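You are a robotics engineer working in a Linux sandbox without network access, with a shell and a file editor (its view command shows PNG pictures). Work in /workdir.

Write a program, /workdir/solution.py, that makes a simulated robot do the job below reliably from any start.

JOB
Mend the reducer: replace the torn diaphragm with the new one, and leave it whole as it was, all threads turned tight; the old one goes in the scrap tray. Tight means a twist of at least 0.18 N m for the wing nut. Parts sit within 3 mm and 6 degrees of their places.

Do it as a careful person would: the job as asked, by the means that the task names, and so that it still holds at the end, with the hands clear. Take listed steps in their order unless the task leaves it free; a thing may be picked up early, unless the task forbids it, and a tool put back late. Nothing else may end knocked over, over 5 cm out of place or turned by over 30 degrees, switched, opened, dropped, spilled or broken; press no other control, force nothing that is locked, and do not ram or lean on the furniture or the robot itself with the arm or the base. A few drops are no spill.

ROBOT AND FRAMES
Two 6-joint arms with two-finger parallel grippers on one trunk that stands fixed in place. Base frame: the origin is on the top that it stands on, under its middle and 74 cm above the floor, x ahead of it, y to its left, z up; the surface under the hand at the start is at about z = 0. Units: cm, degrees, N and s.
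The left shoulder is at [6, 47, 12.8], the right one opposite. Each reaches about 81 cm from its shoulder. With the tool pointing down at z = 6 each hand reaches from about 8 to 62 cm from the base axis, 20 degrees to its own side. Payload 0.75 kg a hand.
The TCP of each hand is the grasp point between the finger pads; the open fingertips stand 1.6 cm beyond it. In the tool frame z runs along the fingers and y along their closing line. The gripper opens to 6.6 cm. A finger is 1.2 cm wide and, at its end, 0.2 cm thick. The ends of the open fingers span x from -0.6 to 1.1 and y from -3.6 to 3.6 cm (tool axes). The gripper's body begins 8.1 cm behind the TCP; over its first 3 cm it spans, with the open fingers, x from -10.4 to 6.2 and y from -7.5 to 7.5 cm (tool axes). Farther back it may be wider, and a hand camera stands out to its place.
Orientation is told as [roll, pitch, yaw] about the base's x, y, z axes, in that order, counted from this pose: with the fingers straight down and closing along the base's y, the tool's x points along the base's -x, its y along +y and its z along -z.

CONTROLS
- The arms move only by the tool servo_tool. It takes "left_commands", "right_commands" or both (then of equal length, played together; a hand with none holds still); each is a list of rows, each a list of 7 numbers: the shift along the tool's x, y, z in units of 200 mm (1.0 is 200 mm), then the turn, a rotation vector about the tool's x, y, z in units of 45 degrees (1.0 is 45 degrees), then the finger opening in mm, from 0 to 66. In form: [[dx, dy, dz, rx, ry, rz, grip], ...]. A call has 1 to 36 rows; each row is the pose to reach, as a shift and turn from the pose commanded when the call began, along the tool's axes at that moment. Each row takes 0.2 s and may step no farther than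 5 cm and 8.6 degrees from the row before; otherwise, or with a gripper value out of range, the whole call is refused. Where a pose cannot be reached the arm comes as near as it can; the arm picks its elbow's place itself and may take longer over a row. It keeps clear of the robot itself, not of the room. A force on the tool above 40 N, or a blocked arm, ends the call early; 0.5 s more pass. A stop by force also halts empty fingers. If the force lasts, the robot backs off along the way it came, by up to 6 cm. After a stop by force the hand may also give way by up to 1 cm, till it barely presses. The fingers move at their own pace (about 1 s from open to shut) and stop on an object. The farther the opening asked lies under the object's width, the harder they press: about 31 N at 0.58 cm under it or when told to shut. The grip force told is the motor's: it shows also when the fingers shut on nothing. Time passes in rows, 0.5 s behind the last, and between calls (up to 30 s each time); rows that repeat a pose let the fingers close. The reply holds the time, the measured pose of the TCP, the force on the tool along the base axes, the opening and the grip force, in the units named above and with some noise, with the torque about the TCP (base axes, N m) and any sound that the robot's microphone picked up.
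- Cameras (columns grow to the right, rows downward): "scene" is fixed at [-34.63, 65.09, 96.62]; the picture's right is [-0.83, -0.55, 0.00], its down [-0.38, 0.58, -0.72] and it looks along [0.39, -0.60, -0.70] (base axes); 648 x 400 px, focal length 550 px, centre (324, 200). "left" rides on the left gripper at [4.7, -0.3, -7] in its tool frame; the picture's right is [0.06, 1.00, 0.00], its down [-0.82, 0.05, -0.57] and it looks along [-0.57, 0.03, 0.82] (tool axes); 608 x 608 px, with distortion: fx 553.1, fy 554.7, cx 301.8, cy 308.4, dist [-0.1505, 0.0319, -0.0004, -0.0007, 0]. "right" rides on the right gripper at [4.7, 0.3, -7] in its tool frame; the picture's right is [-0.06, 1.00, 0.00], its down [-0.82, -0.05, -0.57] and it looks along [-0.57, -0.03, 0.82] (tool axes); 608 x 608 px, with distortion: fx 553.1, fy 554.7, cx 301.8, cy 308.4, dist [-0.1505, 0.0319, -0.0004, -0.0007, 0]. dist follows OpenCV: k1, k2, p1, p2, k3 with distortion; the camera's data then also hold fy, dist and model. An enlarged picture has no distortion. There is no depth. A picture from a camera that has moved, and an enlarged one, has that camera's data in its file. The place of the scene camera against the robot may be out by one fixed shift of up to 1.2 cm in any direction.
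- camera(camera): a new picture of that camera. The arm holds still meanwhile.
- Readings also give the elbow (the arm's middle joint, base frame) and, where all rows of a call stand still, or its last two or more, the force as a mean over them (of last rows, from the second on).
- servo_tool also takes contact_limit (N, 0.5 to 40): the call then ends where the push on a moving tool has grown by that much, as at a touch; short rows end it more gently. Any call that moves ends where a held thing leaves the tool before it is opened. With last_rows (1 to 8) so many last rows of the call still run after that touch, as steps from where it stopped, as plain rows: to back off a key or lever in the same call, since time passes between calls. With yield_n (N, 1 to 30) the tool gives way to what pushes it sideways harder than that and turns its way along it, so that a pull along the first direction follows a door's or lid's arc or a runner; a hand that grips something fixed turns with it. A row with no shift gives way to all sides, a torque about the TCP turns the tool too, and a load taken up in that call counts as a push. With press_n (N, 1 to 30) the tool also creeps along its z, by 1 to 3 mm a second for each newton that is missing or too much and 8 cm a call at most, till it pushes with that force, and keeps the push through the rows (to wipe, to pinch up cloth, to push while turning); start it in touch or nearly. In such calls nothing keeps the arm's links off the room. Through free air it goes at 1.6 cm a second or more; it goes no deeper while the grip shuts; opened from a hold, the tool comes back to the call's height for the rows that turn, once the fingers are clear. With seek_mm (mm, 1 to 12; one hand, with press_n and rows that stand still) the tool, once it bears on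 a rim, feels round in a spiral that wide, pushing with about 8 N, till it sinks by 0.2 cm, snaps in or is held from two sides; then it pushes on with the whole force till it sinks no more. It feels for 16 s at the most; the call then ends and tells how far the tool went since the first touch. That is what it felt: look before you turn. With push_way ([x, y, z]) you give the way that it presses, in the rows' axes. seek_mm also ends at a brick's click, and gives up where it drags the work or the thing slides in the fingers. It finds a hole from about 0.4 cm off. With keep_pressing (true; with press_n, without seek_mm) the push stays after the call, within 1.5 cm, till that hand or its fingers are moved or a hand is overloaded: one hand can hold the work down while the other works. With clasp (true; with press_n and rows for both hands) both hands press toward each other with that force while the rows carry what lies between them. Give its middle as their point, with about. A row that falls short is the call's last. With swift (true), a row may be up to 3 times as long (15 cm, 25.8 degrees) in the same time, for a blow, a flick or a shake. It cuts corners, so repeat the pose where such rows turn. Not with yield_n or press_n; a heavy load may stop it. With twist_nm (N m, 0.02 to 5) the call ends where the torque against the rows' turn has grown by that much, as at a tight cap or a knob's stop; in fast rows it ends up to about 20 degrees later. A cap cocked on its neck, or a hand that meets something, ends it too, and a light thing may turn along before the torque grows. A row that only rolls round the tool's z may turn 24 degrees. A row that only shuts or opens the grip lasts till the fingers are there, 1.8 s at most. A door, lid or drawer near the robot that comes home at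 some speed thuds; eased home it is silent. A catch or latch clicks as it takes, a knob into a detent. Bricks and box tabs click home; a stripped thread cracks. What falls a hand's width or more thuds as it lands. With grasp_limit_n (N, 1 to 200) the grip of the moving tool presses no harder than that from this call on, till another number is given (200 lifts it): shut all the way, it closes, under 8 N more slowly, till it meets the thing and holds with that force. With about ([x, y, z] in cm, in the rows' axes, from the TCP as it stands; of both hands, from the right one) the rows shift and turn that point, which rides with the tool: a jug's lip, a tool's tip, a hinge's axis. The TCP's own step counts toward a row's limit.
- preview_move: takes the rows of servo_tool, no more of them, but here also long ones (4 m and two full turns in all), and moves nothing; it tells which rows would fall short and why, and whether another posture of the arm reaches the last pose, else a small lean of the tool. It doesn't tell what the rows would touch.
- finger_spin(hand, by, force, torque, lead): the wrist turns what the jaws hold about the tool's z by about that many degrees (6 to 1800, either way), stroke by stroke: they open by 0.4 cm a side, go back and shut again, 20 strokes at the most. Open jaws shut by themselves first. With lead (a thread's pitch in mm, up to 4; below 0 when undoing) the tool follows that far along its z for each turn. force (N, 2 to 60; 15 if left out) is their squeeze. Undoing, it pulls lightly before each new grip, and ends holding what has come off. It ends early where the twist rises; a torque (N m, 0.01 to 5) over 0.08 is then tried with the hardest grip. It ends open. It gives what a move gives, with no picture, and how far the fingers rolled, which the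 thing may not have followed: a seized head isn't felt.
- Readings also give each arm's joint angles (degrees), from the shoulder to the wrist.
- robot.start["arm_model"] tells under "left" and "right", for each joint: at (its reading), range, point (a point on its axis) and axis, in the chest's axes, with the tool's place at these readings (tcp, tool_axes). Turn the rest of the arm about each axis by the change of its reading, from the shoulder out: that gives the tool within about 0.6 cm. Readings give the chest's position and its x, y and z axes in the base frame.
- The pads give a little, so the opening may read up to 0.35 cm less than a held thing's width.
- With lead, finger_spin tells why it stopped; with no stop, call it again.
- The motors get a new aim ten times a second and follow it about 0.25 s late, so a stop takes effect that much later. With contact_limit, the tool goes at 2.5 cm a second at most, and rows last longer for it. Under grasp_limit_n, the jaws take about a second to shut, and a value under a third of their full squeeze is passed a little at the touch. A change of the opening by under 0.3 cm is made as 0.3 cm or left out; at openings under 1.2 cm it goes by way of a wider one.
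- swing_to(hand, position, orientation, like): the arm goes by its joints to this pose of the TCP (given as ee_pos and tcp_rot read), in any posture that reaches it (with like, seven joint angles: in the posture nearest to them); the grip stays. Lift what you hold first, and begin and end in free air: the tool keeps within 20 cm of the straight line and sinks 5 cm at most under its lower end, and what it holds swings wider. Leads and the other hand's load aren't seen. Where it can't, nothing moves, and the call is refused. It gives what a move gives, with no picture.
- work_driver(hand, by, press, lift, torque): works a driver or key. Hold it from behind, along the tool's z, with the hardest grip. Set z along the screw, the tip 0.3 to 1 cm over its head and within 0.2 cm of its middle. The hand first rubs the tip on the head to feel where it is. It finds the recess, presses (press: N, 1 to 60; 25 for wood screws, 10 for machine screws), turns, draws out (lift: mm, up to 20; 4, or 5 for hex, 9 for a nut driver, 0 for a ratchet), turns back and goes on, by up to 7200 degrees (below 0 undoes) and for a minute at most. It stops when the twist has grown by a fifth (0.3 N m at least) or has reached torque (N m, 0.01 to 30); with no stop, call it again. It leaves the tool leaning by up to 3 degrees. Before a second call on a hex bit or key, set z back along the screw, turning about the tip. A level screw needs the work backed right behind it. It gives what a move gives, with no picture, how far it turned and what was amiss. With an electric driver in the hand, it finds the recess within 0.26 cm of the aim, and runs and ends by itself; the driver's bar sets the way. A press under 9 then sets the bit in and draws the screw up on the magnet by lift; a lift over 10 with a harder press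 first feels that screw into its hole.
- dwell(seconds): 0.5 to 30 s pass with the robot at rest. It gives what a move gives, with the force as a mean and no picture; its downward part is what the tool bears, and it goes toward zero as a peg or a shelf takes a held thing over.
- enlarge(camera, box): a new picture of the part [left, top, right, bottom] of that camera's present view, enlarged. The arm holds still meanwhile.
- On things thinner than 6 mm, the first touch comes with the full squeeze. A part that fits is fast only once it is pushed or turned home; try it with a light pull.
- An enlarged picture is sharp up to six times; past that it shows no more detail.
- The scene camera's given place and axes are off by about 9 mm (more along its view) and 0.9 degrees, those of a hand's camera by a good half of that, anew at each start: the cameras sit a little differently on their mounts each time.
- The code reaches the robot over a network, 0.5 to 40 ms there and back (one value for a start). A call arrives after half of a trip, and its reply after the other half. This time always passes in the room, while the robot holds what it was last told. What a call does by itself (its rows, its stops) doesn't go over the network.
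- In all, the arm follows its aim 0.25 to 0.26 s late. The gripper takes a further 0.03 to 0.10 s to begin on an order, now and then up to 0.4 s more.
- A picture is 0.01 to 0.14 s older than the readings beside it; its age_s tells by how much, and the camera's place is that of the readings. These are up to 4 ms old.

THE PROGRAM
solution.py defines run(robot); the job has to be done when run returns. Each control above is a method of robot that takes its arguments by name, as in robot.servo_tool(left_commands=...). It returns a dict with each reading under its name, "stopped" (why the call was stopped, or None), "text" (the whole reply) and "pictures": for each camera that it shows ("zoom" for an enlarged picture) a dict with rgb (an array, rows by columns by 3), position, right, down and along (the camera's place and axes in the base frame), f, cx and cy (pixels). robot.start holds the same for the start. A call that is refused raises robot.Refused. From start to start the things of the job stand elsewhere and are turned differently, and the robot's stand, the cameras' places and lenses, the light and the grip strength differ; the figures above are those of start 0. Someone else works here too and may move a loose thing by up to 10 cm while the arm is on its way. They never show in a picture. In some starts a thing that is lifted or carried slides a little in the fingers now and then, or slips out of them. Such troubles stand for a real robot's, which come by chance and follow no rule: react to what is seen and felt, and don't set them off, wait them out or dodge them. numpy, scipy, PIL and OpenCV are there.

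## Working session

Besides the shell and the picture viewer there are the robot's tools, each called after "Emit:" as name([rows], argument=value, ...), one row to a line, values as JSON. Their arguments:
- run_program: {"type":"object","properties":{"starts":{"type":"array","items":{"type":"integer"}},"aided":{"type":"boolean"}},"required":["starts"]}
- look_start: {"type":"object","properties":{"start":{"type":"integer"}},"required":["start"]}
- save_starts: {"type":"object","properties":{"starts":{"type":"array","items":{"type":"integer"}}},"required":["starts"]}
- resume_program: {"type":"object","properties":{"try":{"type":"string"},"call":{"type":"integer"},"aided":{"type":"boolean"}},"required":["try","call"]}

Start 0 reads:
time: 0.0
left_ee_pos: [30.55, 17.94, 24.3]
left_tcp_rot: [0.5, 0.3, 0.0]
left_contact_force: [0.4, -0.6, 0.7]
left_wrist_torque: [0.01, 0.0, 0.01]
left_finger_gap: 6.6
left_finger_force: 0.2
left_joint angles: [49.8, 4.6, 0.0, 81.5, 0.0, 94.5, 49.8]
left_elbow: [11.41, 40.61, 42.2]
right_ee_pos: [34.56, -7.92, 24.11]
right_tcp_rot: [-0.7, 0.4, 0.0]
right_contact_force: [0.1, 0.6, -0.5]
right_wrist_torque: [0.02, 0.0, -0.02]
right_finger_gap: 6.6
right_finger_force: 0.0
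right_joint angles: [53.9, 29.0, 0.0, 45.7, 0.0, 106.1, 53.8]
right_elbow: [17.7, -31.1, 36.21]
chest position: [-0.01, 0.03, 12.81]
chest axes: [[1.0, 0.0, 0.0], [0.0, 1.0, 0.0], [0.0, 0.0, 1.0]]
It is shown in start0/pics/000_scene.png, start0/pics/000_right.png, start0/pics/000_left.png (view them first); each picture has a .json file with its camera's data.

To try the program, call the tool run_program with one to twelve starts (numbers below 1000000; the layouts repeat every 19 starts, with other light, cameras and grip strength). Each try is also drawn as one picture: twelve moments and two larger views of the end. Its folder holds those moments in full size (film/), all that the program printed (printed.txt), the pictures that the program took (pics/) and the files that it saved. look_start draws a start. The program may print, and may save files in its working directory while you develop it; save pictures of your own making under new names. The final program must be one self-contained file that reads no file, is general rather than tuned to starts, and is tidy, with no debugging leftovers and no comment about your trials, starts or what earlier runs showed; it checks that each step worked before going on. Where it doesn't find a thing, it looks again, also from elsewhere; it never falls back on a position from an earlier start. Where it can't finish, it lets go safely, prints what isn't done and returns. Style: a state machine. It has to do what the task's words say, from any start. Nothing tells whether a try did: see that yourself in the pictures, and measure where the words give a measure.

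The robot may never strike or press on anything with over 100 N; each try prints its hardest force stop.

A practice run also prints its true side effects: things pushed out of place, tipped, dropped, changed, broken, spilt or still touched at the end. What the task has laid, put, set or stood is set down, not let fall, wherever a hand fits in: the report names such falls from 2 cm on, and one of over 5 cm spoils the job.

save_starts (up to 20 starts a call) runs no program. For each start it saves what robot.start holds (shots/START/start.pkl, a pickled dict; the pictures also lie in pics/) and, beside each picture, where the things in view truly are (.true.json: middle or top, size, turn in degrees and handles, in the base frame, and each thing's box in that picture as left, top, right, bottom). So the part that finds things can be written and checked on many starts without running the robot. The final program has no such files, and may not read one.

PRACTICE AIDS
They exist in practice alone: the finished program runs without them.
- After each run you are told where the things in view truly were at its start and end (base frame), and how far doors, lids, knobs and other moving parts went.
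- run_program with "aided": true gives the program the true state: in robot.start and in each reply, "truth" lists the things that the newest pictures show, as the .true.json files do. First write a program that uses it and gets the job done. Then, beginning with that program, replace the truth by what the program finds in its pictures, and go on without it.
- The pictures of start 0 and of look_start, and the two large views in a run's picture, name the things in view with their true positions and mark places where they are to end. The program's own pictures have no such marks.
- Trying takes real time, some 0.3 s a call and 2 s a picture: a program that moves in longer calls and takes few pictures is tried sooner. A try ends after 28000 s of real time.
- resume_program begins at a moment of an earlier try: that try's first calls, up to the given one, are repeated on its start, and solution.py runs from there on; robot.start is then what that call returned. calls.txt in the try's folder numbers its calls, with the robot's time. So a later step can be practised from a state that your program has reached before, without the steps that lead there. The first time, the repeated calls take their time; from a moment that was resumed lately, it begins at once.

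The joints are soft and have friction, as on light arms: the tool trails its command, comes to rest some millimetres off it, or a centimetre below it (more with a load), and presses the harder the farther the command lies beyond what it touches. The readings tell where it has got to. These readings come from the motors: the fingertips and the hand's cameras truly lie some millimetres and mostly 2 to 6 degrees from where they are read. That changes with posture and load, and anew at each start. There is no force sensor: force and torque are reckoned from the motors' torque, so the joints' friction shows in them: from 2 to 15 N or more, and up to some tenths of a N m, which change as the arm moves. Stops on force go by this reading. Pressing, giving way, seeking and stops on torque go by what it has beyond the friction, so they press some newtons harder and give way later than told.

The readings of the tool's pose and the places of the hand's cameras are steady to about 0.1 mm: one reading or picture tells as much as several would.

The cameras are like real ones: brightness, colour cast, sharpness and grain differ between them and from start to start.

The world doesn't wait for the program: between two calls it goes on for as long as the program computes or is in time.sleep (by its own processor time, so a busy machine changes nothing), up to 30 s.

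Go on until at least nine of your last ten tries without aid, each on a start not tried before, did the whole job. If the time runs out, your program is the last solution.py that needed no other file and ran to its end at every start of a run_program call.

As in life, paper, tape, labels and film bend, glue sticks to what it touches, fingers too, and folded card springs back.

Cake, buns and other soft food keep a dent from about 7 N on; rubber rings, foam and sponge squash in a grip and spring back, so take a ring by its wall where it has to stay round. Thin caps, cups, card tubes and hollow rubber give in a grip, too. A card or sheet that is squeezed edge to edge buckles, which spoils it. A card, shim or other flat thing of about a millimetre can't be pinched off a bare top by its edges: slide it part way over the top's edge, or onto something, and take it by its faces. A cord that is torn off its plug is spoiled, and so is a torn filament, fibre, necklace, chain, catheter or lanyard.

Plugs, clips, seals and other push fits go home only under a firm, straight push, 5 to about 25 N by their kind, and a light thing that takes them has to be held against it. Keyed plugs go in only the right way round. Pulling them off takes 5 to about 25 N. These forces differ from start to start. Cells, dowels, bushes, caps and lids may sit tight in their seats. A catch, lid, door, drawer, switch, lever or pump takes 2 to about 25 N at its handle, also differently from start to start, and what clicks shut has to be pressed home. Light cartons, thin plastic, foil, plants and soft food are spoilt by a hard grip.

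```bash
cd /workdir; ls -laR . | head -50; cat start0/pics/*.json; nproc; python3 -V
```

```text
.:
total 16
drwxr-xr-x  4 agent agent 4096 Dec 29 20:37 .
drwxr-xr-x 22 root  root  4096 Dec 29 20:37 ..
drwxr-xr-x  2 agent agent 4096 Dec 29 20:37 pics
drwxr-xr-x  3 agent agent 4096 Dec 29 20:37 start0

./pics:
total 8
drwxr-xr-x 2 agent agent 4096 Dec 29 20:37 .
drwxr-xr-x 4 agent agent 4096 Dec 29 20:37 ..

./start0:
total 12
drwxr-xr-x 3 agent agent 4096 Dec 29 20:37 .
drwxr-xr-x 4 agent agent 4096 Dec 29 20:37 ..
drwxr-xr-x 2 agent agent 4096 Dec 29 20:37 pics

./start0/pics:
total 1280
drwxr-xr-x 2 agent agent   4096 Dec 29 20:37 .
drwxr-xr-x 3 agent agent   4096 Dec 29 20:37 ..
-rw-r--r-- 1 agent agent    273 Jan  1  1970 000_left.json
-rw-r--r-- 1 agent agent 367730 Jan  1  1970 000_left.png
-rw-r--r-- 1 agent agent    277 Jan  1  1970 000_right.json
-rw-r--r-- 1 agent agent 547961 Jan  1  1970 000_right.png
-rw-r--r-- 1 agent agent    194 Jan  1  1970 000_scene.json
-rw-r--r-- 1 agent agent 372364 Jan  1  1970 000_scene.png
{"position": [25.84, 17.46, 31.36], "right": [-0.0587, 0.9983, 0.0085], "down": [0.8205, 0.0434, 0.57], "along": [0.5686, 0.0405, -0.8216], "f": 553.1, "cx": 301.8, "cy": 308.4, "fy": 554.7, "dist": [-0.1505, 0.0319, -0.0004, -0.0007, 0], "model": "radial", "age_s": 0.103}{"position": [29.87, -7.51, 31.06], "right": [0.0598, 0.9981, -0.0121], "down": [0.8218, -0.0424, 0.5683], "along": [0.5667, -0.0439, -0.8227], "f": 553.1, "cx": 301.8, "cy": 308.4, "fy": 554.7, "dist": [-0.1505, 0.0319, -0.0004, -0.0007, 0], "model": "radial", "age_s": 0.076}{"position": [-34.63, 65.09, 96.62], "right": [-0.835, -0.5503, 0.0], "down": [-0.384, 0.5828, -0.7162], "along": [0.3941, -0.598, -0.6979], "f": 549.5, "cx": 324.0, "cy": 200.0, "age_s": 0.092}2
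Python 3.13.15
```

View /workdir/start0/pics/000_scene.png

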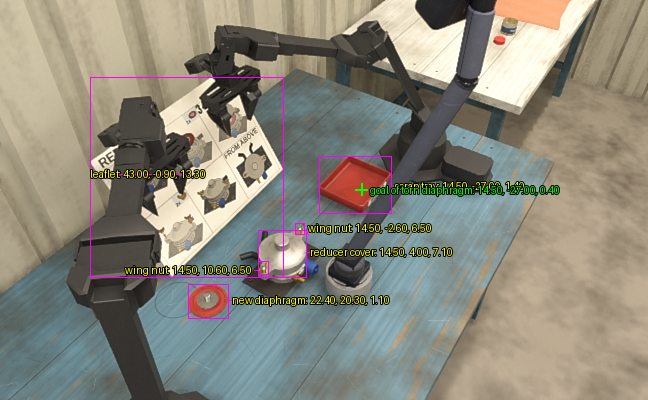

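View /workdir/start0/pics/000_right.png

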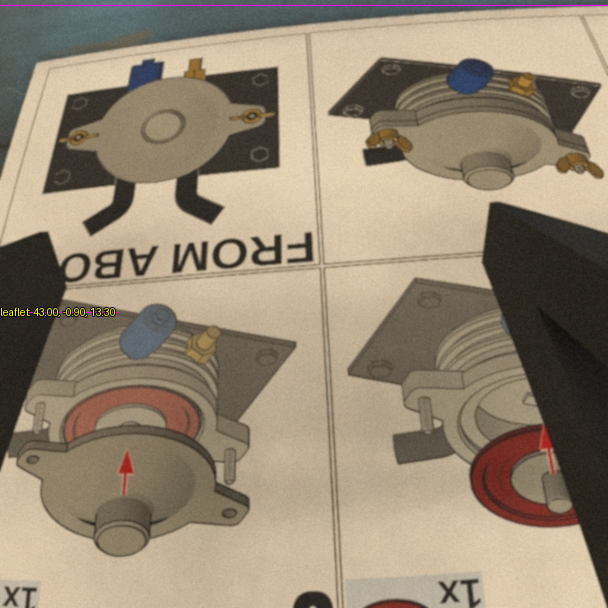

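View /workdir/start0/pics/000_left.png

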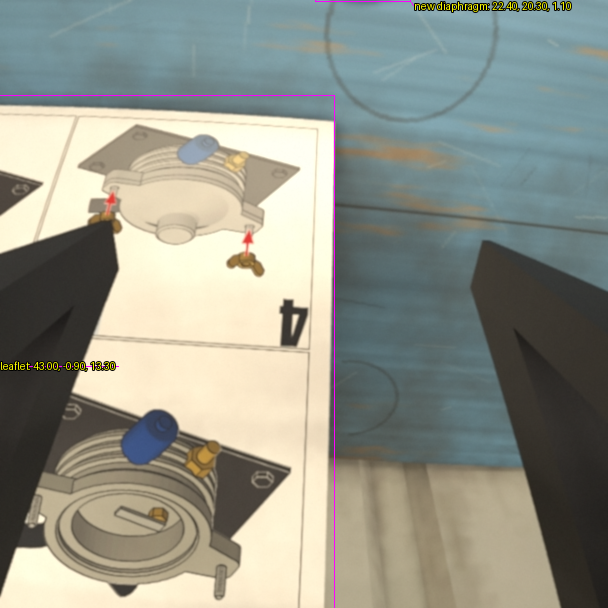

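Emit:
save_starts(starts=[0,1,2,3,4,5,6,7,8,9,10,11,12,13,14,15,16,17,18])

```text
shots/0: start.pkl, pics/000_scene.true.json, pics/000_right.true.json, pics/000_left.true.json
shots/1: start.pkl, pics/000_scene.true.json, pics/000_right.true.json, pics/000_left.true.json
shots/2: start.pkl, pics/000_scene.true.json, pics/000_right.true.json, pics/000_left.true.json
shots/3: start.pkl, pics/000_scene.true.json, pics/000_right.true.json, pics/000_left.true.json
shots/4: start.pkl, pics/000_scene.true.json, pics/000_right.true.json, pics/000_left.true.json
shots/5: start.pkl, pics/000_scene.true.json, pics/000_right.true.json, pics/000_left.true.json
shots/6: start.pkl, pics/000_scene.true.json, pics/000_right.true.json, pics/000_left.true.json
shots/7: start.pkl, pics/000_scene.true.json, pics/000_right.true.json, pics/000_left.true.json
shots/8: start.pkl, pics/000_scene.true.json, pics/000_right.true.json, pics/000_left.true.json
shots/9: start.pkl, pics/000_scene.true.json, pics/000_right.true.json, pics/000_left.true.json
shots/10: start.pkl, pics/000_scene.true.json, pics/000_right.true.json, pics/000_left.true.json
shots/11: start.pkl, pics/000_scene.true.json, pics/000_right.true.json, pics/000_left.true.json
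shots/12: start.pkl, pics/000_scene.true.json, pics/000_right.true.json, pics/000_left.true.json
shots/13: start.pkl, pics/000_scene.true.json, pics/000_right.true.json, pics/000_left.true.json
shots/14: start.pkl, pics/000_scene.true.json, pics/000_right.true.json, pics/000_left.true.json
shots/15: start.pkl, pics/000_scene.true.json, pics/000_right.true.json, pics/000_left.true.json
shots/16: start.pkl, pics/000_scene.true.json, pics/000_right.true.json, pics/000_left.true.json
shots/17: start.pkl, pics/000_scene.true.json, pics/000_right.true.json, pics/000_left.true.json
shots/18: start.pkl, pics/000_scene.true.json, pics/000_right.true.json, pics/000_left.true.json
```

```bash
cd /workdir; ls shots/0 shots/0/pics; cat shots/0/pics/000_scene.true.json; echo; python3 -c "
import pickle
d=pickle.load(open('shots/0/start.pkl','rb'))
for k,v in d.items():
    if k=='pictures':
        for c,p in v.items(): print(c,{a:(b if a!='rgb' else b.shape) for a,b in p.items()})
    else: print(k,repr(v))
"
```

```text
shots/0:
pics
start.pkl

shots/0/pics:
000_left.json
000_left.png
000_left.true.json
000_right.json
000_right.png
000_right.true.json
000_scene.json
000_scene.png
000_scene.true.json
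{"time_s": 0.0, "things": [{"name": "new diaphragm", "centre": [22.4, 20.3, 1.1], "size": [8.4, 8.4, 2.1], "yaw": 78.0, "tilt": 0, "foot_top_z": [0.0, 2.1], "box": [188, 284, 228, 318]}, {"name": "reducer cover", "centre": [14.5, 4.0, 7.1], "size": [15.0, 10.4, 4.2], "yaw": -90.0, "tilt": 0, "foot_top_z": [5.0, 9.2], "box": [258, 230, 306, 277]}, {"name": "wing nut", "centre": [14.5, 10.6, 6.5], "size": [3.2, 1.4, 1.7], "yaw": -90.0, "tilt": 0, "foot_top_z": [5.6, 7.3], "box": [258, 261, 268, 274]}, {"name": "wing nut", "centre": [14.5, -2.6, 6.5], "size": [3.2, 1.4, 1.7], "yaw": -90.0, "tilt": 0, "foot_top_z": [5.6, 7.3], "box": [295, 223, 304, 234]}, {"name": "scrap", "top": [14.5, -27.0, 0.4], "size": [14.4, 12.4], "yaw": -90.0}, {"name": "leaflet", "centre": [43.0, -0.9, 13.3], "size": [42.0, 19.3, 26.5], "yaw": -89.0, "tilt": 0, "foot_top_z": [0.0, 26.5], "box": [90, 77, 283, 277]}, {"name": "scrap tray", "centre": [14.5, -27.0, 1.4], "size": [15.0, 13.0, 2.8], "yaw": -90.0, "tilt": 0, "foot_top_z": [0.0, 2.8], "box": [319, 156, 391, 213]}]}
stopped None
text 'time: 0.0\nleft_ee_pos: [30.55, 17.94, 24.3]\nleft_tcp_rot: [0.5, 0.3, 0.0]\nleft_contact_force: [0.4, -0.6, 0.7]\nleft_wrist_torque: [0.01, 0.0, 0.01]\nleft_finger_gap: 6.6\nleft_finger_force: 0.2\nleft_joint angles: [49.8, 4.6, 0.0, 81.5, 0.0, 94.5, 49.8]\nleft_elbow: [11.41, 40.61, 42.2]\nright_ee_pos: [34.56, -7.92, 24.11]\nright_tcp_rot: [-0.7, 0.4, 0.0]\nright_contact_force: [0.1, 0.6, -0.5]\nright_wrist_torque: [0.02, 0.0, -0.02]\nright_finger_gap: 6.6\nright_finger_force: 0.0\nright_joint angles: [53.9, 29.0, 0.0, 45.7, 0.0, 106.1, 53.8]\nright_elbow: [17.7, -31.1, 36.21]\nchest position: [-0.01, 0.03, 12.81]\nchest axes: [[1.0, 0.0, 0.0], [0.0, 1.0, 0.0], [0.0, 0.0, 1.0]]'
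time 0.0
left_ee_pos [30.55, 17.94, 24.3]
left_tcp_rot [0.5, 0.3, 0.0]
left_contact_force [0.4, -0.6, 0.7]
left_wrist_torque [0.01, 0.0, 0.01]
left_finger_gap 6.6
left_finger_force 0.2
left_joint angles [49.8, 4.6, 0.0, 81.5, 0.0, 94.5, 49.8]
left_elbow [11.41, 40.61, 42.2]
right_ee_pos [34.56, -7.92, 24.11]
right_tcp_rot [-0.7, 0.4, 0.0]
right_contact_force [0.1, 0.6, -0.5]
right_wrist_torque [0.02, 0.0, -0.02]
right_finger_gap 6.6
right_finger_force 0.0
right_joint angles [53.9, 29.0, 0.0, 45.7, 0.0, 106.1, 53.8]
right_elbow [17.7, -31.1, 36.21]
chest position [-0.01, 0.03, 12.81]
chest axes [[1.0, 0.0, 0.0], [0.0, 1.0, 0.0], [0.0, 0.0, 1.0]]
scene {'position': array([-34.63,  65.09,  96.62]), 'right': array([-0.835 , -0.5503,  0.    ]), 'down': array([-0.384 ,  0.5828, -0.7162]), 'along': array([ 0.3941, -0.598 , -0.6979]), 'f': 549.5, 'cx': 324.0, 'cy': 200.0, 'age_s': 0.092, 'rgb': (400, 648, 3)}
right {'position': array([29.87, -7.51, 31.06]), 'right': array([ 0.0598,  0.9981, -0.0121]), 'down': array([ 0.8218, -0.0424,  0.5683]), 'along': array([ 0.5667, -0.0439, -0.8227]), 'f': 553.1, 'cx': 301.8, 'cy': 308.4, 'fy': 554.7, 'dist': array([-0.1505,  0.0319, -0.0004, -0.0007,  0.    ]), 'model': 'radial', 'age_s': 0.076, 'rgb': (608, 608, 3)}
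left {'position': array([25.84, 17.46, 31.36]), 'right': array([-0.0587,  0.9983,  0.0085]), 'down': array([0.8205, 0.0434, 0.57  ]), 'along': array([ 0.5686,  0.0405, -0.8216]), 'f': 553.1, 'cx': 301.8, 'cy': 308.4, 'fy': 554.7, 'dist': array([-0.1505,  0.0319, -0.0004, -0.0007,  0.    ]), 'model': 'radial', 'age_s': 0.103, 'rgb': (608, 608, 3)}
arm_model {'left': {'at': [49.82, 4.57, 0.01, 81.52, -0.04, 94.49, 49.77], 'range': [[-175.0, 175.0], [-104.0, 70.0], [0.0, 0.0], [2.0, 178.0], [-175.0, 175.0], [-105.0, 126.0], [-175.0, 175.0]], 'point': [[6.0, 47.0, -4.8], [6.0, 47.0, 0.0], [6.0, 47.0, 0.0], [11.37, 40.64, 29.43], [24.24, 25.39, 30.8], [30.68, 17.77, 31.48], [30.62, 17.86, 21.01]], 'axis': [[0.0, 0.0, -1.0], [0.7641, 0.6451, 0.0], [0.0, 0.0, 0.0], [0.7641, 0.6451, 0.0], [-0.6436, 0.7623, -0.0682], [0.764, 0.6452, 0.0008], [0.006, -0.0083, 0.9999]], 'slides': [False, False, False, False, False, False, False], 'tcp': [30.57, 17.94, 11.51], 'tool_axes': [[-1.0, 0.0, 0.0052], [0.0001, 1.0, 0.0083], [-0.0052, 0.0083, -1.0]]}, 'right': {'at': [53.85, 29.0, 0.0, 45.68, -0.01, 106.13, 53.76], 'range': [[-175.0, 175.0], [-104.0, 70.0], [0.0, 0.0], [2.0, 178.0], [-175.0, 175.0], [-105.0, 126.0], [-175.0, 175.0]], 'point': [[6.0, -47.0, -4.8], [6.0, -47.0, 0.0], [6.0, -47.0, 0.0], [17.65, -31.05, 23.36], [29.03, -15.47, 28.64], [34.72, -7.69, 31.28], [34.63, -7.81, 20.81]], 'axis': [[0.0, 0.0, 1.0], [-0.8075, 0.5898, 0.0], [0.0, 0.0, 0.0], [-0.8075, 0.5898, 0.0], [0.5689, 0.7788, 0.2642], [-0.8075, 0.5899, -0.0001], [-0.0082, -0.0115, -0.9999]], 'slides': [False, False, False, False, False, False, False], 'tcp': [34.56, -7.91, 11.31], 'tool_axes': [[-1.0, -0.0008, 0.0074], [-0.0009, 0.9999, -0.0115], [-0.0074, -0.0115, -0.9999]]}}
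```

```bash
cd /workdir; python3 -c "
import json,pickle
for s in range(19):
    t=json.load(open(f'shots/{s}/pics/000_scene.true.json'))
    d=pickle.load(open(f'shots/{s}/start.pkl','rb'))
    print(s, d['left_ee_pos'],d['right_ee_pos'],d['pictures']['scene']['position'], d.get('chest position'))
    L=t if isinstance(t,list) else t.get('things',t)
    for o in L: print('   ',{k:v for k,v in o.items() if k not in('box',)})
" | head -200; pip list 2>/dev/null
```

```text
0 [30.55, 17.94, 24.3] [34.56, -7.92, 24.11] [-34.63  65.09  96.62] [-0.01, 0.03, 12.81]
    {'name': 'new diaphragm', 'centre': [22.4, 20.3, 1.1], 'size': [8.4, 8.4, 2.1], 'yaw': 78.0, 'tilt': 0, 'foot_top_z': [0.0, 2.1]}
    {'name': 'reducer cover', 'centre': [14.5, 4.0, 7.1], 'size': [15.0, 10.4, 4.2], 'yaw': -90.0, 'tilt': 0, 'foot_top_z': [5.0, 9.2]}
    {'name': 'wing nut', 'centre': [14.5, 10.6, 6.5], 'size': [3.2, 1.4, 1.7], 'yaw': -90.0, 'tilt': 0, 'foot_top_z': [5.6, 7.3]}
    {'name': 'wing nut', 'centre': [14.5, -2.6, 6.5], 'size': [3.2, 1.4, 1.7], 'yaw': -90.0, 'tilt': 0, 'foot_top_z': [5.6, 7.3]}
    {'name': 'scrap', 'top': [14.5, -27.0, 0.4], 'size': [14.4, 12.4], 'yaw': -90.0}
    {'name': 'leaflet', 'centre': [43.0, -0.9, 13.3], 'size': [42.0, 19.3, 26.5], 'yaw': -89.0, 'tilt': 0, 'foot_top_z': [0.0, 26.5]}
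    {'name': 'scrap tray', 'centre': [14.5, -27.0, 1.4], 'size': [15.0, 13.0, 2.8], 'yaw': -90.0, 'tilt': 0, 'foot_top_z': [0.0, 2.8]}
1 [34.17, 24.21, 26.93] [34.59, -7.68, 24.08] [-46.51  47.97 113.8 ] [0.0, -0.0, 12.82]
    {'name': 'new diaphragm', 'centre': [17.6, 33.5, 1.1], 'size': [8.4, 8.4, 2.1], 'yaw': 1.0, 'tilt': 0, 'foot_top_z': [0.0, 2.1]}
    {'name': 'reducer cover', 'centre': [14.5, 4.0, 7.1], 'size': [15.0, 10.4, 4.2], 'yaw': -90.0, 'tilt': 0, 'foot_top_z': [5.0, 9.2]}
    {'name': 'wing nut', 'centre': [14.5, 10.6, 6.5], 'size': [3.2, 1.4, 1.7], 'yaw': -90.0, 'tilt': 0, 'foot_top_z': [5.6, 7.3]}
    {'name': 'wing nut', 'centre': [14.5, -2.6, 6.5], 'size': [3.2, 1.4, 1.7], 'yaw': -90.0, 'tilt': 0, 'foot_top_z': [5.6, 7.3]}
    {'name': 'scrap', 'top': [14.5, -27.0, 0.4], 'size': [14.4, 12.4], 'yaw': -90.0}
    {'name': 'leaflet', 'centre': [41.0, 5.3, 13.3], 'size': [42.0, 19.3, 26.5], 'yaw': -71.0, 'tilt': 0, 'foot_top_z': [0.0, 26.5]}
    {'name': 'scrap tray', 'centre': [14.5, -27.0, 1.4], 'size': [15.0, 13.0, 2.8], 'yaw': -90.0, 'tilt': 0, 'foot_top_z': [0.0, 2.8]}
2 [31.04, 35.25, 24.42] [28.99, -1.4, 24.09] [-26.39  61.35 112.92] [-0.02, -0.01, 12.81]
    {'name': 'new diaphragm', 'centre': [11.2, 28.2, 1.1], 'size': [8.4, 8.4, 2.1], 'yaw': -34.0, 'tilt': 0, 'foot_top_z': [0.0, 2.1]}
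    {'name': 'reducer cover', 'centre': [19.5, 9.0, 7.1], 'size': [15.0, 10.4, 4.2], 'yaw': -90.0, 'tilt': 0, 'foot_top_z': [5.0, 9.2]}
    {'name': 'wing nut', 'centre': [19.5, 15.6, 6.5], 'size': [3.2, 1.4, 1.7], 'yaw': -90.0, 'tilt': 0, 'foot_top_z': [5.6, 7.3]}
    {'name': 'wing nut', 'centre': [19.5, 2.4, 6.5], 'size': [3.2, 1.4, 1.7], 'yaw': -90.0, 'tilt': 0, 'foot_top_z': [5.6, 7.3]}
    {'name': 'scrap', 'top': [19.5, -22.0, 0.4], 'size': [14.4, 12.4], 'yaw': -90.0}
    {'name': 'leaflet', 'centre': [51.9, 8.1, 13.3], 'size': [42.0, 19.3, 26.5], 'yaw': -95.0, 'tilt': 0, 'foot_top_z': [0.0, 26.5]}
    {'name': 'scrap tray', 'centre': [19.5, -22.0, 1.4], 'size': [15.0, 13.0, 2.8], 'yaw': -90.0, 'tilt': 0, 'foot_top_z': [0.0, 2.8]}
    {'name': 'white spirit bottle', 'centre': [57.0, 68.0, 12.2], 'size': [7.6, 7.6, 24.3], 'yaw': -100.0, 'tilt': 0, 'foot_top_z': [0.0, 24.3]}
3 [39.27, 27.27, 24.26] [34.76, -6.83, 24.12] [-6.31 51.84 88.03] [0.0, -0.0, 12.81]
    {'name': 'new diaphragm', 'centre': [14.4, 30.1, 1.1], 'size': [8.4, 8.4, 2.1], 'yaw': -72.0, 'tilt': 0, 'foot_top_z': [0.0, 2.1]}
    {'name': 'reducer cover', 'centre': [19.5, 4.0, 7.1], 'size': [15.0, 10.4, 4.2], 'yaw': -90.0, 'tilt': 0, 'foot_top_z': [5.0, 9.2]}
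    {'name': 'wing nut', 'centre': [19.5, 10.6, 6.5], 'size': [3.2, 1.4, 1.7], 'yaw': -90.0, 'tilt': 0, 'foot_top_z': [5.6, 7.3]}
    {'name': 'wing nut', 'centre': [19.5, -2.6, 6.5], 'size': [3.2, 1.4, 1.7], 'yaw': -90.0, 'tilt': 0, 'foot_top_z': [5.6, 7.3]}
    {'name': 'scrap', 'top': [19.5, -27.0, 0.4], 'size': [14.4, 12.4], 'yaw': -90.0}
    {'name': 'leaflet', 'centre': [46.3, -5.3, 13.3], 'size': [42.0, 19.3, 26.5], 'yaw': -110.0, 'tilt': 0, 'foot_top_z': [0.0, 26.5]}
    {'name': 'scrap tray', 'centre': [19.5, -27.0, 1.4], 'size': [15.0, 13.0, 2.8], 'yaw': -90.0, 'tilt': 0, 'foot_top_z': [0.0, 2.8]}
    {'name': 'white spirit bottle', 'centre': [57.0, 63.0, 12.2], 'size': [7.6, 7.6, 24.3], 'yaw': -100.0, 'tilt': 0, 'foot_top_z': [0.0, 24.3]}
4 [31.54, 27.52, 27.72] [35.11, -4.9, 24.06] [-9.48 43.28 86.95] [-0.0, -0.01, 12.79]
    {'name': 'new diaphragm', 'centre': [11.9, 25.6, 1.1], 'size': [8.4, 8.4, 2.1], 'yaw': -103.0, 'tilt': 0, 'foot_top_z': [0.0, 2.1]}
    {'name': 'reducer cover', 'centre': [29.5, 9.0, 7.1], 'size': [15.0, 10.4, 4.2], 'yaw': -90.0, 'tilt': 0, 'foot_top_z': [5.0, 9.2]}
    {'name': 'wing nut', 'centre': [29.5, 15.6, 6.5], 'size': [3.2, 1.4, 1.7], 'yaw': -90.0, 'tilt': 0, 'foot_top_z': [5.6, 7.3]}
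    {'name': 'wing nut', 'centre': [29.5, 2.4, 6.5], 'size': [3.2, 1.4, 1.7], 'yaw': -90.0, 'tilt': 0, 'foot_top_z': [5.6, 7.3]}
    {'name': 'scrap', 'top': [29.5, -22.0, 0.4], 'size': [14.4, 12.4], 'yaw': -90.0}
    {'name': 'leaflet', 'centre': [51.6, 3.3, 13.3], 'size': [42.0, 19.3, 26.5], 'yaw': -99.0, 'tilt': 0, 'foot_top_z': [0.0, 26.5]}
    {'name': 'scrap tray', 'centre': [29.5, -22.0, 1.4], 'size': [15.0, 13.0, 2.8], 'yaw': -90.0, 'tilt': 0, 'foot_top_z': [0.0, 2.8]}
5 [28.98, 1.97, 24.13] [39.55, -31.41, 24.32] [-29.32  31.91  66.22] [0.01, 0.0, 12.81]
    {'name': 'new diaphragm', 'centre': [23.4, 15.8, 1.1], 'size': [8.4, 8.4, 2.1], 'yaw': -150.0, 'tilt': 0, 'foot_top_z': [0.0, 2.1]}
    {'name': 'reducer cover', 'centre': [24.5, -6.0, 7.1], 'size': [15.0, 10.4, 4.2], 'yaw': -90.0, 'tilt': 0, 'foot_top_z': [5.0, 9.2]}
    {'name': 'wing nut', 'centre': [24.5, 0.6, 6.5], 'size': [3.2, 1.4, 1.7], 'yaw': -90.0, 'tilt': 0, 'foot_top_z': [5.6, 7.3]}
    {'name': 'wing nut', 'centre': [24.5, -12.6, 6.5], 'size': [3.2, 1.4, 1.7], 'yaw': -90.0, 'tilt': 0, 'foot_top_z': [5.6, 7.3]}
    {'name': 'scrap', 'top': [24.5, -37.0, 0.4], 'size': [14.4, 12.4], 'yaw': -90.0}
    {'name': 'leaflet', 'centre': [52.2, -2.9, 13.3], 'size': [42.0, 19.3, 26.5], 'yaw': -76.0, 'tilt': 0, 'foot_top_z': [0.0, 26.5]}
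    {'name': 'scrap tray', 'centre': [24.5, -37.0, 1.4], 'size': [15.0, 13.0, 2.8], 'yaw': -90.0, 'tilt': 0, 'foot_top_z': [0.0, 2.8]}
6 [30.4, 36.19, 28.73] [39.57, -47.05, 20.45] [-30.46 -67.73  68.33] [0.0, -0.0, 12.81]
    {'name': 'new diaphragm', 'centre': [15.1, 29.3, 1.1], 'size': [8.4, 8.4, 2.1], 'yaw': -70.0, 'tilt': 0, 'foot_top_z': [0.0, 2.1]}
    {'name': 'reducer cover', 'centre': [14.5, 9.0, 7.1], 'size': [15.0, 10.4, 4.2], 'yaw': -90.0, 'tilt': 0, 'foot_top_z': [5.0, 9.2]}
    {'name': 'wing nut', 'centre': [14.5, 15.6, 6.5], 'size': [3.2, 1.4, 1.7], 'yaw': -90.0, 'tilt': 0, 'foot_top_z': [5.6, 7.3]}
    {'name': 'wing nut', 'centre': [14.5, 2.4, 6.5], 'size': [3.2, 1.4, 1.7], 'yaw': -90.0, 'tilt': 0, 'foot_top_z': [5.6, 7.3]}
    {'name': 'scrap', 'top': [14.5, -22.0, 0.4], 'size': [14.4, 12.4], 'yaw': -90.0}
    {'name': 'leaflet', 'centre': [35.1, 20.7, 13.3], 'size': [42.0, 19.3, 26.5], 'yaw': -90.0, 'tilt': 0, 'foot_top_z': [0.0, 26.5]}
    {'name': 'scrap tray', 'centre': [14.5, -22.0, 1.4], 'size': [15.0, 13.0, 2.8], 'yaw': -90.0, 'tilt': 0, 'foot_top_z': [0.0, 2.8]}
    {'name': 'white spirit bottle', 'centre': [52.0, 68.0, 12.2], 'size': [7.6, 7.6, 24.3], 'yaw': -100.0, 'tilt': 0, 'foot_top_z': [0.0, 24.3]}
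7 [28.51, 21.1, 30.43] [33.71, -10.83, 24.14] [-23.27 -55.73  70.85] [-0.0, 0.0, 12.82]
    {'name': 'new diaphragm', 'centre': [15.2, 23.0, 1.1], 'size': [8.4, 8.4, 2.1], 'yaw': 162.0, 'tilt': 0, 'foot_top_z': [0.0, 2.1]}
    {'name': 'reducer cover', 'centre': [14.5, 4.0, 7.1], 'size': [15.0, 10.4, 4.2], 'yaw': -90.0, 'tilt': 0, 'foot_top_z': [5.0, 9.2]}
    {'name': 'wing nut', 'centre': [14.5, 10.6, 6.5], 'size': [3.2, 1.4, 1.7], 'yaw': -90.0, 'tilt': 0, 'foot_top_z': [5.6, 7.3]}
    {'name': 'wing nut', 'centre': [14.5, -2.6, 6.5], 'size': [3.2, 1.4, 1.7], 'yaw': -90.0, 'tilt': 0, 'foot_top_z': [5.6, 7.3]}
    {'name': 'scrap', 'top': [14.5, -27.0, 0.4], 'size': [14.4, 12.4], 'yaw': -90.0}
    {'name': 'leaflet', 'centre': [46.3, 9.2, 13.3], 'size': [42.0, 19.3, 26.5], 'yaw': -96.0, 'tilt': 0, 'foot_top_z': [0.0, 26.5]}
    {'name': 'scrap tray', 'centre': [14.5, -27.0, 1.4], 'size': [15.0, 13.0, 2.8], 'yaw': -90.0, 'tilt': 0, 'foot_top_z': [0.0, 2.8]}
8 [32.85, 13.24, 24.21] [39.58, -46.96, 23.78] [-27.01 -60.32  73.62] [0.0, -0.0, 12.78]
    {'name': 'new diaphragm', 'centre': [25.6, 22.1, 1.1], 'size': [8.4, 8.4, 2.1], 'yaw': 0.0, 'tilt': 0, 'foot_top_z': [0.0, 2.1]}
    {'name': 'reducer cover', 'centre': [19.5, -1.0, 7.1], 'size': [15.0, 10.4, 4.2], 'yaw': -90.0, 'tilt': 0, 'foot_top_z': [5.0, 9.2]}
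    {'name': 'wing nut', 'centre': [19.5, 5.6, 6.5], 'size': [3.2, 1.4, 1.7], 'yaw': -90.0, 'tilt': 0, 'foot_top_z': [5.6, 7.3]}
    {'name': 'wing nut', 'centre': [19.5, -7.6, 6.5], 'size': [3.2, 1.4, 1.7], 'yaw': -90.0, 'tilt': 0, 'foot_top_z': [5.6, 7.3]}
    {'name': 'scrap', 'top': [19.5, -32.0, 0.4], 'size': [14.4, 12.4], 'yaw': -90.0}
    {'name': 'leaflet', 'centre': [45.0, -0.7, 13.3], 'size': [42.0, 19.3, 26.5], 'yaw': -92.0, 'tilt': 0, 'foot_top_z': [0.0, 26.5]}
    {'name': 'scrap tray', 'centre': [19.5, -32.0, 1.4], 'size': [15.0, 13.0, 2.8], 'yaw': -90.0, 'tilt': 0, 'foot_top_z': [0.0, 2.8]}
9 [31.45, 16.37, 24.22] [28.05, -7.36, 27.03] [-21.3  -42.66  87.51] [0.0, -0.01, 12.8]
    {'name': 'new diaphragm', 'centre': [7.4, 22.7, 1.1], 'size': [8.4, 8.4, 2.1], 'yaw': 133.0, 'tilt': 0, 'foot_top_z': [0.0, 2.1]}
    {'name': 'reducer cover', 'centre': [19.5, 4.0, 7.1], 'size': [15.0, 10.4, 4.2], 'yaw': -90.0, 'tilt': 0, 'foot_top_z': [5.0, 9.2]}
    {'name': 'wing nut', 'centre': [19.5, 10.6, 6.5], 'size': [3.2, 1.4, 1.7], 'yaw': -90.0, 'tilt': 0, 'foot_top_z': [5.6, 7.3]}
    {'name': 'wing nut', 'centre': [19.5, -2.6, 6.5], 'size': [3.2, 1.4, 1.7], 'yaw': -90.0, 'tilt': 0, 'foot_top_z': [5.6, 7.3]}
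    {'name': 'scrap', 'top': [19.5, -27.0, 0.4], 'size': [14.4, 12.4], 'yaw': -90.0}
    {'name': 'leaflet', 'centre': [38.3, -5.7, 13.3], 'size': [42.0, 19.3, 26.5], 'yaw': -91.0, 'tilt': 0, 'foot_top_z': [0.0, 26.5]}
    {'name': 'scrap tray', 'centre': [19.5, -27.0, 1.4], 'size': [15.0, 13.0, 2.8], 'yaw': -90.0, 'tilt': 0, 'foot_top_z': [0.0, 2.8]}
10 [37.3, 25.98, 24.25] [34.98, -5.96, 24.03] [-38.15  53.88  65.38] [0.01, -0.0, 12.8]
    {'name': 'new diaphragm', 'centre': [6.6, 29.2, 1.1], 'size': [8.4, 8.4, 2.1], 'yaw': -64.0, 'tilt': 0, 'foot_top_z': [0.0, 2.1]}
    {'name': 'reducer cover', 'centre': [24.5, 4.0, 7.1], 'size': [15.0, 10.4, 4.2], 'yaw': -90.0, 'tilt': 0, 'foot_top_z': [5.0, 9.2]}
    {'name': 'wing nut', 'centre': [24.5, 10.6, 6.5], 'size': [3.2, 1.4, 1.7], 'yaw': -90.0, 'tilt': 0, 'foot_top_z': [5.6, 7.3]}
    {'name': 'wing nut', 'centre': [24.5, -2.6, 6.5], 'size': [3.2, 1.4, 1.7], 'yaw': -90.0, 'tilt': 0, 'foot_top_z': [5.6, 7.3]}
    {'name': 'scrap', 'top': [24.5, -27.0, 0.4], 'size': [14.4, 12.4], 'yaw': -90.0}
    {'name': 'leaflet', 'centre': [50.2, 12.3, 13.3], 'size': [42.0, 19.3, 26.5], 'yaw': -85.0, 'tilt': 0, 'foot_top_z': [0.0, 26.5]}
    {'name': 'scrap tray', 'centre': [24.5, -27.0, 1.4], 'size': [15.0, 13.0, 2.8], 'yaw': -90.0, 'tilt': 0, 'foot_top_z': [0.0, 2.8]}
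11 [29.08, 20.28, 28.64] [32.97, -12.94, 27.23] [-17.39 -40.6   81.64] [0.01, 0.0, 12.8]
    {'name': 'new diaphragm', 'centre': [24.8, 20.5, 1.1], 'size': [8.4, 8.4, 2.1], 'yaw': 86.0, 'tilt': 0, 'foot_top_z': [0.0, 2.1]}
    {'name': 'reducer cover', 'centre': [14.5, 4.0, 7.1], 'size': [15.0, 10.4, 4.2], 'yaw': -90.0, 'tilt': 0, 'foot_top_z': [5.0, 9.2]}
    {'name': 'wing nut', 'centre': [14.5, 10.6, 6.5], 'size': [3.2, 1.4, 1.7], 'yaw': -90.0, 'tilt': 0, 'foot_top_z': [5.6, 7.3]}
    {'name': 'wing nut', 'centre': [14.5, -2.6, 6.5], 'size': [3.2, 1.4, 1.7], 'yaw': -90.0, 'tilt': 0, 'foot_top_z': [5.6, 7.3]}
    {'name': 'scrap', 'top': [14.5, -27.0, 0.4], 'size': [14.4, 12.4], 'yaw': -90.0}
    {'name': 'leaflet', 'centre': [46.7, 5.8, 13.3], 'size': [42.0, 19.3, 26.5], 'yaw': -84.0, 'tilt': 0, 'foot_top_z': [0.0, 26.5]}
    {'name': 'scrap tray', 'centre': [14.5, -27.0, 1.4], 'size': [15.0, 13.0, 2.8], 'yaw': -90.0, 'tilt': 0, 'foot_top_z': [0.0, 2.8]}
12 [24.5, 37.56, 33.6] [39.56, -46.95, 20.44] [-36.22  51.5   70.57] [0.03, 0.0, 12.78]
    {'name': 'new diaphragm', 'centre': [13.7, 29.5, 1.1], 'size': [8.4, 8.4, 2.1], 'yaw': 57.0, 'tilt': 0, 'foot_top_z': [0.0, 2.1]}
    {'name': 'reducer cover', 'centre': [14.5, 14.0, 7.1], 'size': [15.0, 10.4, 4.2], 'yaw': -90.0, 'tilt': 0, 'foot_top_z': [5.0, 9.2]}
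    {'name': 'wing nut', 'centre': [14.5, 20.6, 6.5], 'size': [3.2, 1.4, 1.7], 'yaw': -90.0, 'tilt': 0, 'foot_top_z': [5.6, 7.3]}
    {'name': 'wing nut', 'centre': [14.5, 7.4, 6.5], 'size': [3.2, 1.4, 1.7], 'yaw': -90.0, 'tilt': 0, 'foot_top_z': [5.6, 7.3]}
    {'name': 'scrap', 'top': [14.5, -17.0, 0.4], 'size': [14.4, 12.4], 'yaw': -90.0}
    {'name': 'scrap tray', 'centre': [14.5, -17.0, 1.4], 'size': [15.0, 13.0, 2.8], 'yaw': -90.0, 'tilt': 0, 'foot_top_z': [0.0, 2.8]}
    {'name': 'leaflet', 'centre': [40.1, 3.9, 13.3], 'size': [42.0, 19.3, 26.5], 'yaw': -79.0, 'tilt': 0, 'foot_top_z': [0.0, 26.5]}
13 [26.77, 41.34, 30.73] [39.63, -47.05, 20.47] [-54.31 -86.93  87.35] [0.02, -0.0, 12.8]
    {'name': 'new diaphragm', 'centre': [27.4, 20.2, 1.1], 'size': [8.4, 8.4, 2.1], 'yaw': -111.0, 'tilt': 0, 'foot_top_z': [0.0, 2.1]}
    {'name': 'reducer cover', 'centre': [14.5, 14.0, 7.1], 'size': [15.0, 10.4, 4.2], 'yaw': -90.0, 'tilt': 0, 'foot_top_z': [5.0, 9.2]}
    {'name': 'wing nut', 'centre': [14.5, 20.6, 6.5], 'size': [3.2, 1.4, 1.7], 'yaw': -90.0, 'tilt': 0, 'foot_top_z': [5.6, 7.3]}
    {'name': 'wing nut', 'centre': [14.5, 7.4, 6.5], 'size': [3.2, 1.4, 1.7], 'yaw': -90.0, 'tilt': 0, 'foot_top_z': [5.6, 7.3]}
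    {'name': 'scrap', 'top': [14.5, -17.0, 0.4], 'size': [14.4, 12.4], 'yaw': -90.0}
    {'name': 'scrap tray', 'centre': [14.5, -17.0, 1.4], 'size': [15.0, 13.0, 2.8], 'yaw': -90.0, 'tilt': 0, 'foot_top_z': [0.0, 2.8]}
14 [30.39, 18.26, 24.27] [34.75, -7.08, 24.09] [-35.27  40.51  66.44] [-0.0, 0.01, 12.8]
    {'name': 'new diaphragm', 'centre': [16.0, 19.6, 1.1], 'size': [8.4, 8.4, 2.1], 'yaw': -42.0, 'tilt': 0, 'foot_top_z': [0.0, 2.1]}
    {'name': 'reducer cover', 'centre': [14.5, 4.0, 7.1], 'size': [15.0, 10.4, 4.2], 'yaw': -90.0, 'tilt': 0, 'foot_top_z': [5.0, 9.2]}
    {'name': 'wing nut', 'centre': [14.5, 10.6, 6.5], 'size': [3.2, 1.4, 1.7], 'yaw': -90.0, 'tilt': 0, 'foot_top_z': [5.6, 7.3]}
    {'name': 'wing nut', 'centre': [14.5, -2.6, 6.5], 'size': [3.2, 1.4, 1.7], 'yaw': -90.0, 'tilt': 0, 'foot_top_z': [5.6, 7.3]}
    {'name': 'leaflet', 'centre': [36.6, 13.5, 13.3], 'size': [42.0, 19.3, 26.5], 'yaw': -87.0, 'tilt': 0, 'foot_top_z': [0.0, 26.5]}
    {'name': 'scrap tray', 'centre': [14.5, -27.0, 1.4], 'size': [15.0, 13.0, 2.8], 'yaw': -90.0, 'tilt': 0, 'foot_top_z': [0.0, 2.8]}
15 [30.45, 18.18, 26.75] [34.97, -5.64, 24.11] [-21.07  42.24  84.58] [0.0, 0.02, 12.82]
    {'name': 'new diaphragm', 'centre': [13.1, 19.7, 1.1], 'size': [8.4, 8.4, 2.1], 'yaw': -45.0, 'tilt': 0, 'foot_top_z': [0.0, 2.1]}
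    {'name': 'reducer cover', 'centre': [29.5, 9.0, 7.1], 'size': [15.0, 10.4, 4.2], 'yaw': -90.0, 'tilt': 0, 'foot_top_z': [5.0, 9.2]}
    {'name': 'wing nut', 'centre': [29.5, 15.6, 6.5], 'size': [3.2, 1.4, 1.7], 'yaw': -90.0, 'tilt': 0, 'foot_top_z': [5.6, 7.3]}
    {'name': 'wing nut', 'centre': [29.5, 2.4, 6.5], 'size': [3.2, 1.4, 1.7], 'yaw': -90.0, 'tilt': 0, 'foot_top_z': [5.6, 7.3]}
    {'name': 'scrap', 'top': [29.5, -22.0, 0.4], 'size': [14.4, 12.4], 'yaw': -90.0}
    {'name': 'scrap tray', 'centre': [29.5, -22.0, 1.4], 'size': [15.0, 13.0, 2.8], 'yaw': -90.0, 'tilt': 0, 'foot_top_z': [0.0, 2.8]}
    {'name': 'leaflet', 'centre': [54.6, 16.1, 13.3], 'size': [42.0, 19.3, 26.5], 'yaw': -88.0, 'tilt': 0, 'foot_top_z': [0.0, 26.5]}
16 [35.52, 22.09, 24.23] [28.94, -2.29, 24.1] [-20.63  69.3  110.44] [-0.0, 0.01, 12.79]
    {'name': 'new diaphragm', 'centre': [10.2, 29.4, 1.1], 'size': [8.4, 8.4, 2.1], 'yaw': -5.0, 'tilt': 0, 'foot_top_z': [0.0, 2.1]}
    {'name': 'reducer cover', 'centre': [14.5, 4.0, 7.1], 'size': [15.0, 10.4, 4.2], 'yaw': -90.0, 'tilt': 0, 'foot_top_z': [5.0, 9.2]}
    {'name': 'wing nut', 'centre': [14.5, 10.6, 6.5], 'size': [3.2, 1.4, 1.7], 'yaw': -90.0, 'tilt': 0, 'foot_top_z': [5.6, 7.3]}
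    {'name': 'wing nut', 'centre': [14.5, -2.6, 6.5], 'size': [3.2, 1.4, 1.7], 'yaw': -90.0, 'tilt': 0, 'foot_top_z': [5.6, 7.3]}
    {'name': 'scrap', 'top': [14.5, -27.0, 0.4], 'size': [14.4, 12.4], 'yaw': -90.0}
    {'name': 'leaflet', 'centre': [37.9, 0.5, 13.3], 'size': [42.0, 19.3, 26.5], 'yaw': -95.0, 'tilt': 0, 'foot_top_z': [0.0, 26.5]}
    {'name': 'scrap tray', 'centre': [14.5, -27.0, 1.4], 'size': [15.0, 13.0, 2.8], 'yaw': -90.0, 'tilt': 0, 'foot_top_z': [0.0, 2.8]}
17 [30.66, 17.74, 24.28] [35.04, -5.21, 24.05] [-35.05  50.1   64.92] [-0.0, -0.01, 12.8]
    {'name': 'new diaphragm', 'centre': [7.3, 24.4, 1.1], 'size': [8.4, 8.4, 2.1], 'yaw': -42.0, 'tilt': 0, 'foot_top_z': [0.0, 2.1]}
    {'name': 'reducer cover', 'centre': [14.5, 4.0, 7.1], 'size': [15.0, 10.4, 4.2], 'yaw': -90.0, 'tilt': 0, 'foot_top_z': [5.0, 9.2]}
    {'name': 'wing nut', 'centre': [14.5, 10.6, 6.5], 'size': [3.2, 1.4, 1.7], 'yaw': -90.0, 'tilt': 0, 'foot_top_z': [5.6, 7.3]}
    {'name': 'wing nut', 'centre': [14.5, -2.6, 6.5], 'size': [3.2, 1.4, 1.7], 'yaw': -90.0, 'tilt': 0, 'foot_top_z': [5.6, 7.3]}
    {'name': 'leaflet', 'centre': [38.1, 14.8, 13.3], 'size': [42.0, 19.3, 26.5], 'yaw': -80.0, 'tilt': 0, 'foot_top_z': [0.0, 26.5]}
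    {'name': 'scrap tray', 'centre': [14.5, -27.0, 1.4], 'size': [15.0, 13.0, 2.8], 'yaw': -90.0, 'tilt': 0, 'foot_top_z': [0.0, 2.8]}
18 [29.07, 30.08, 29.42] [28.91, -2.76, 24.11] [-54.08  69.37  83.34] [0.02, 0.01, 12.81]
    {'name': 'new diaphragm', 'centre': [15.0, 24.3, 1.1], 'size': [8.4, 8.4, 2.1], 'yaw': 11.0, 'tilt': 0, 'foot_top_z': [0.0, 2.1]}
    {'name': 'reducer cover', 'centre': [19.5, 9.0, 7.1], 'size': [15.0, 10.4, 4.2], 'yaw': -90.0, 'tilt': 0, 'foot_top_z': [5.0, 9.2]}
    {'name': 'wing nut', 'centre': [19.5, 15.6, 6.5], 'size': [3.2, 1.4, 1.7], 'yaw': -90.0, 'tilt': 0, 'foot_top_z': [5.6, 7.3]}
    {'name': 'wing nut', 'centre': [19.5, 2.4, 6.5], 'size': [3.2, 1.4, 1.7], 'yaw': -90.0, 'tilt': 0, 'foot_top_z': [5.6, 7.3]}
    {'name': 'scrap', 'top': [19.5, -22.0, 0.4], 'size': [14.4, 12.4], 'yaw': -90.0}
    {'name': 'leaflet', 'centre': [44.5, 7.0, 13.3], 'size': [42.0, 19.3, 26.5], 'yaw': -87.0, 'tilt': 0, 'foot_top_z': [0.0, 26.5]}
    {'name': 'scrap tray', 'centre': [19.5, -22.0, 1.4], 'size': [15.0, 13.0, 2.8], 'yaw': -90.0, 'tilt': 0, 'foot_top_z': [0.0, 2.8]}
```

```bash
cd /workdir; mkdir -p tmp; python3 -c "
from PIL import Image
ims=[Image.open(f'shots/{s}/pics/000_scene.png') for s in range(19)]
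for k in range(0,19,6):
    W=Image.new('RGB',(648*2,400*3))
    for i,im in enumerate(ims[k:k+6]): W.paste(im,((i%2)*648,(i//2)*400))
    W.save(f'tmp/scenes{k}.png')
"; python3 -c "import cv2,scipy,numpy;print(cv2.__version__,scipy.__version__,numpy.__version__)"; python3 -c "import mujoco" ; python3 -c "import matplotlib"; free -g; which gcc
```

```text
4.12.0 1.16.1 2.3.5
               total        used        free      shared  buff/cache   available
Mem:               3           0           3           0           0           3
Swap:              0           0           0Traceback (most recent call last):
  File "<string>", line 1, in <module>
    import matplotlib
ModuleNotFoundError: No module named 'matplotlib'
which: no gcc in (/usr/local/sbin:/usr/local/bin:/usr/sbin:/usr/bin:/sbin:/bin)
```

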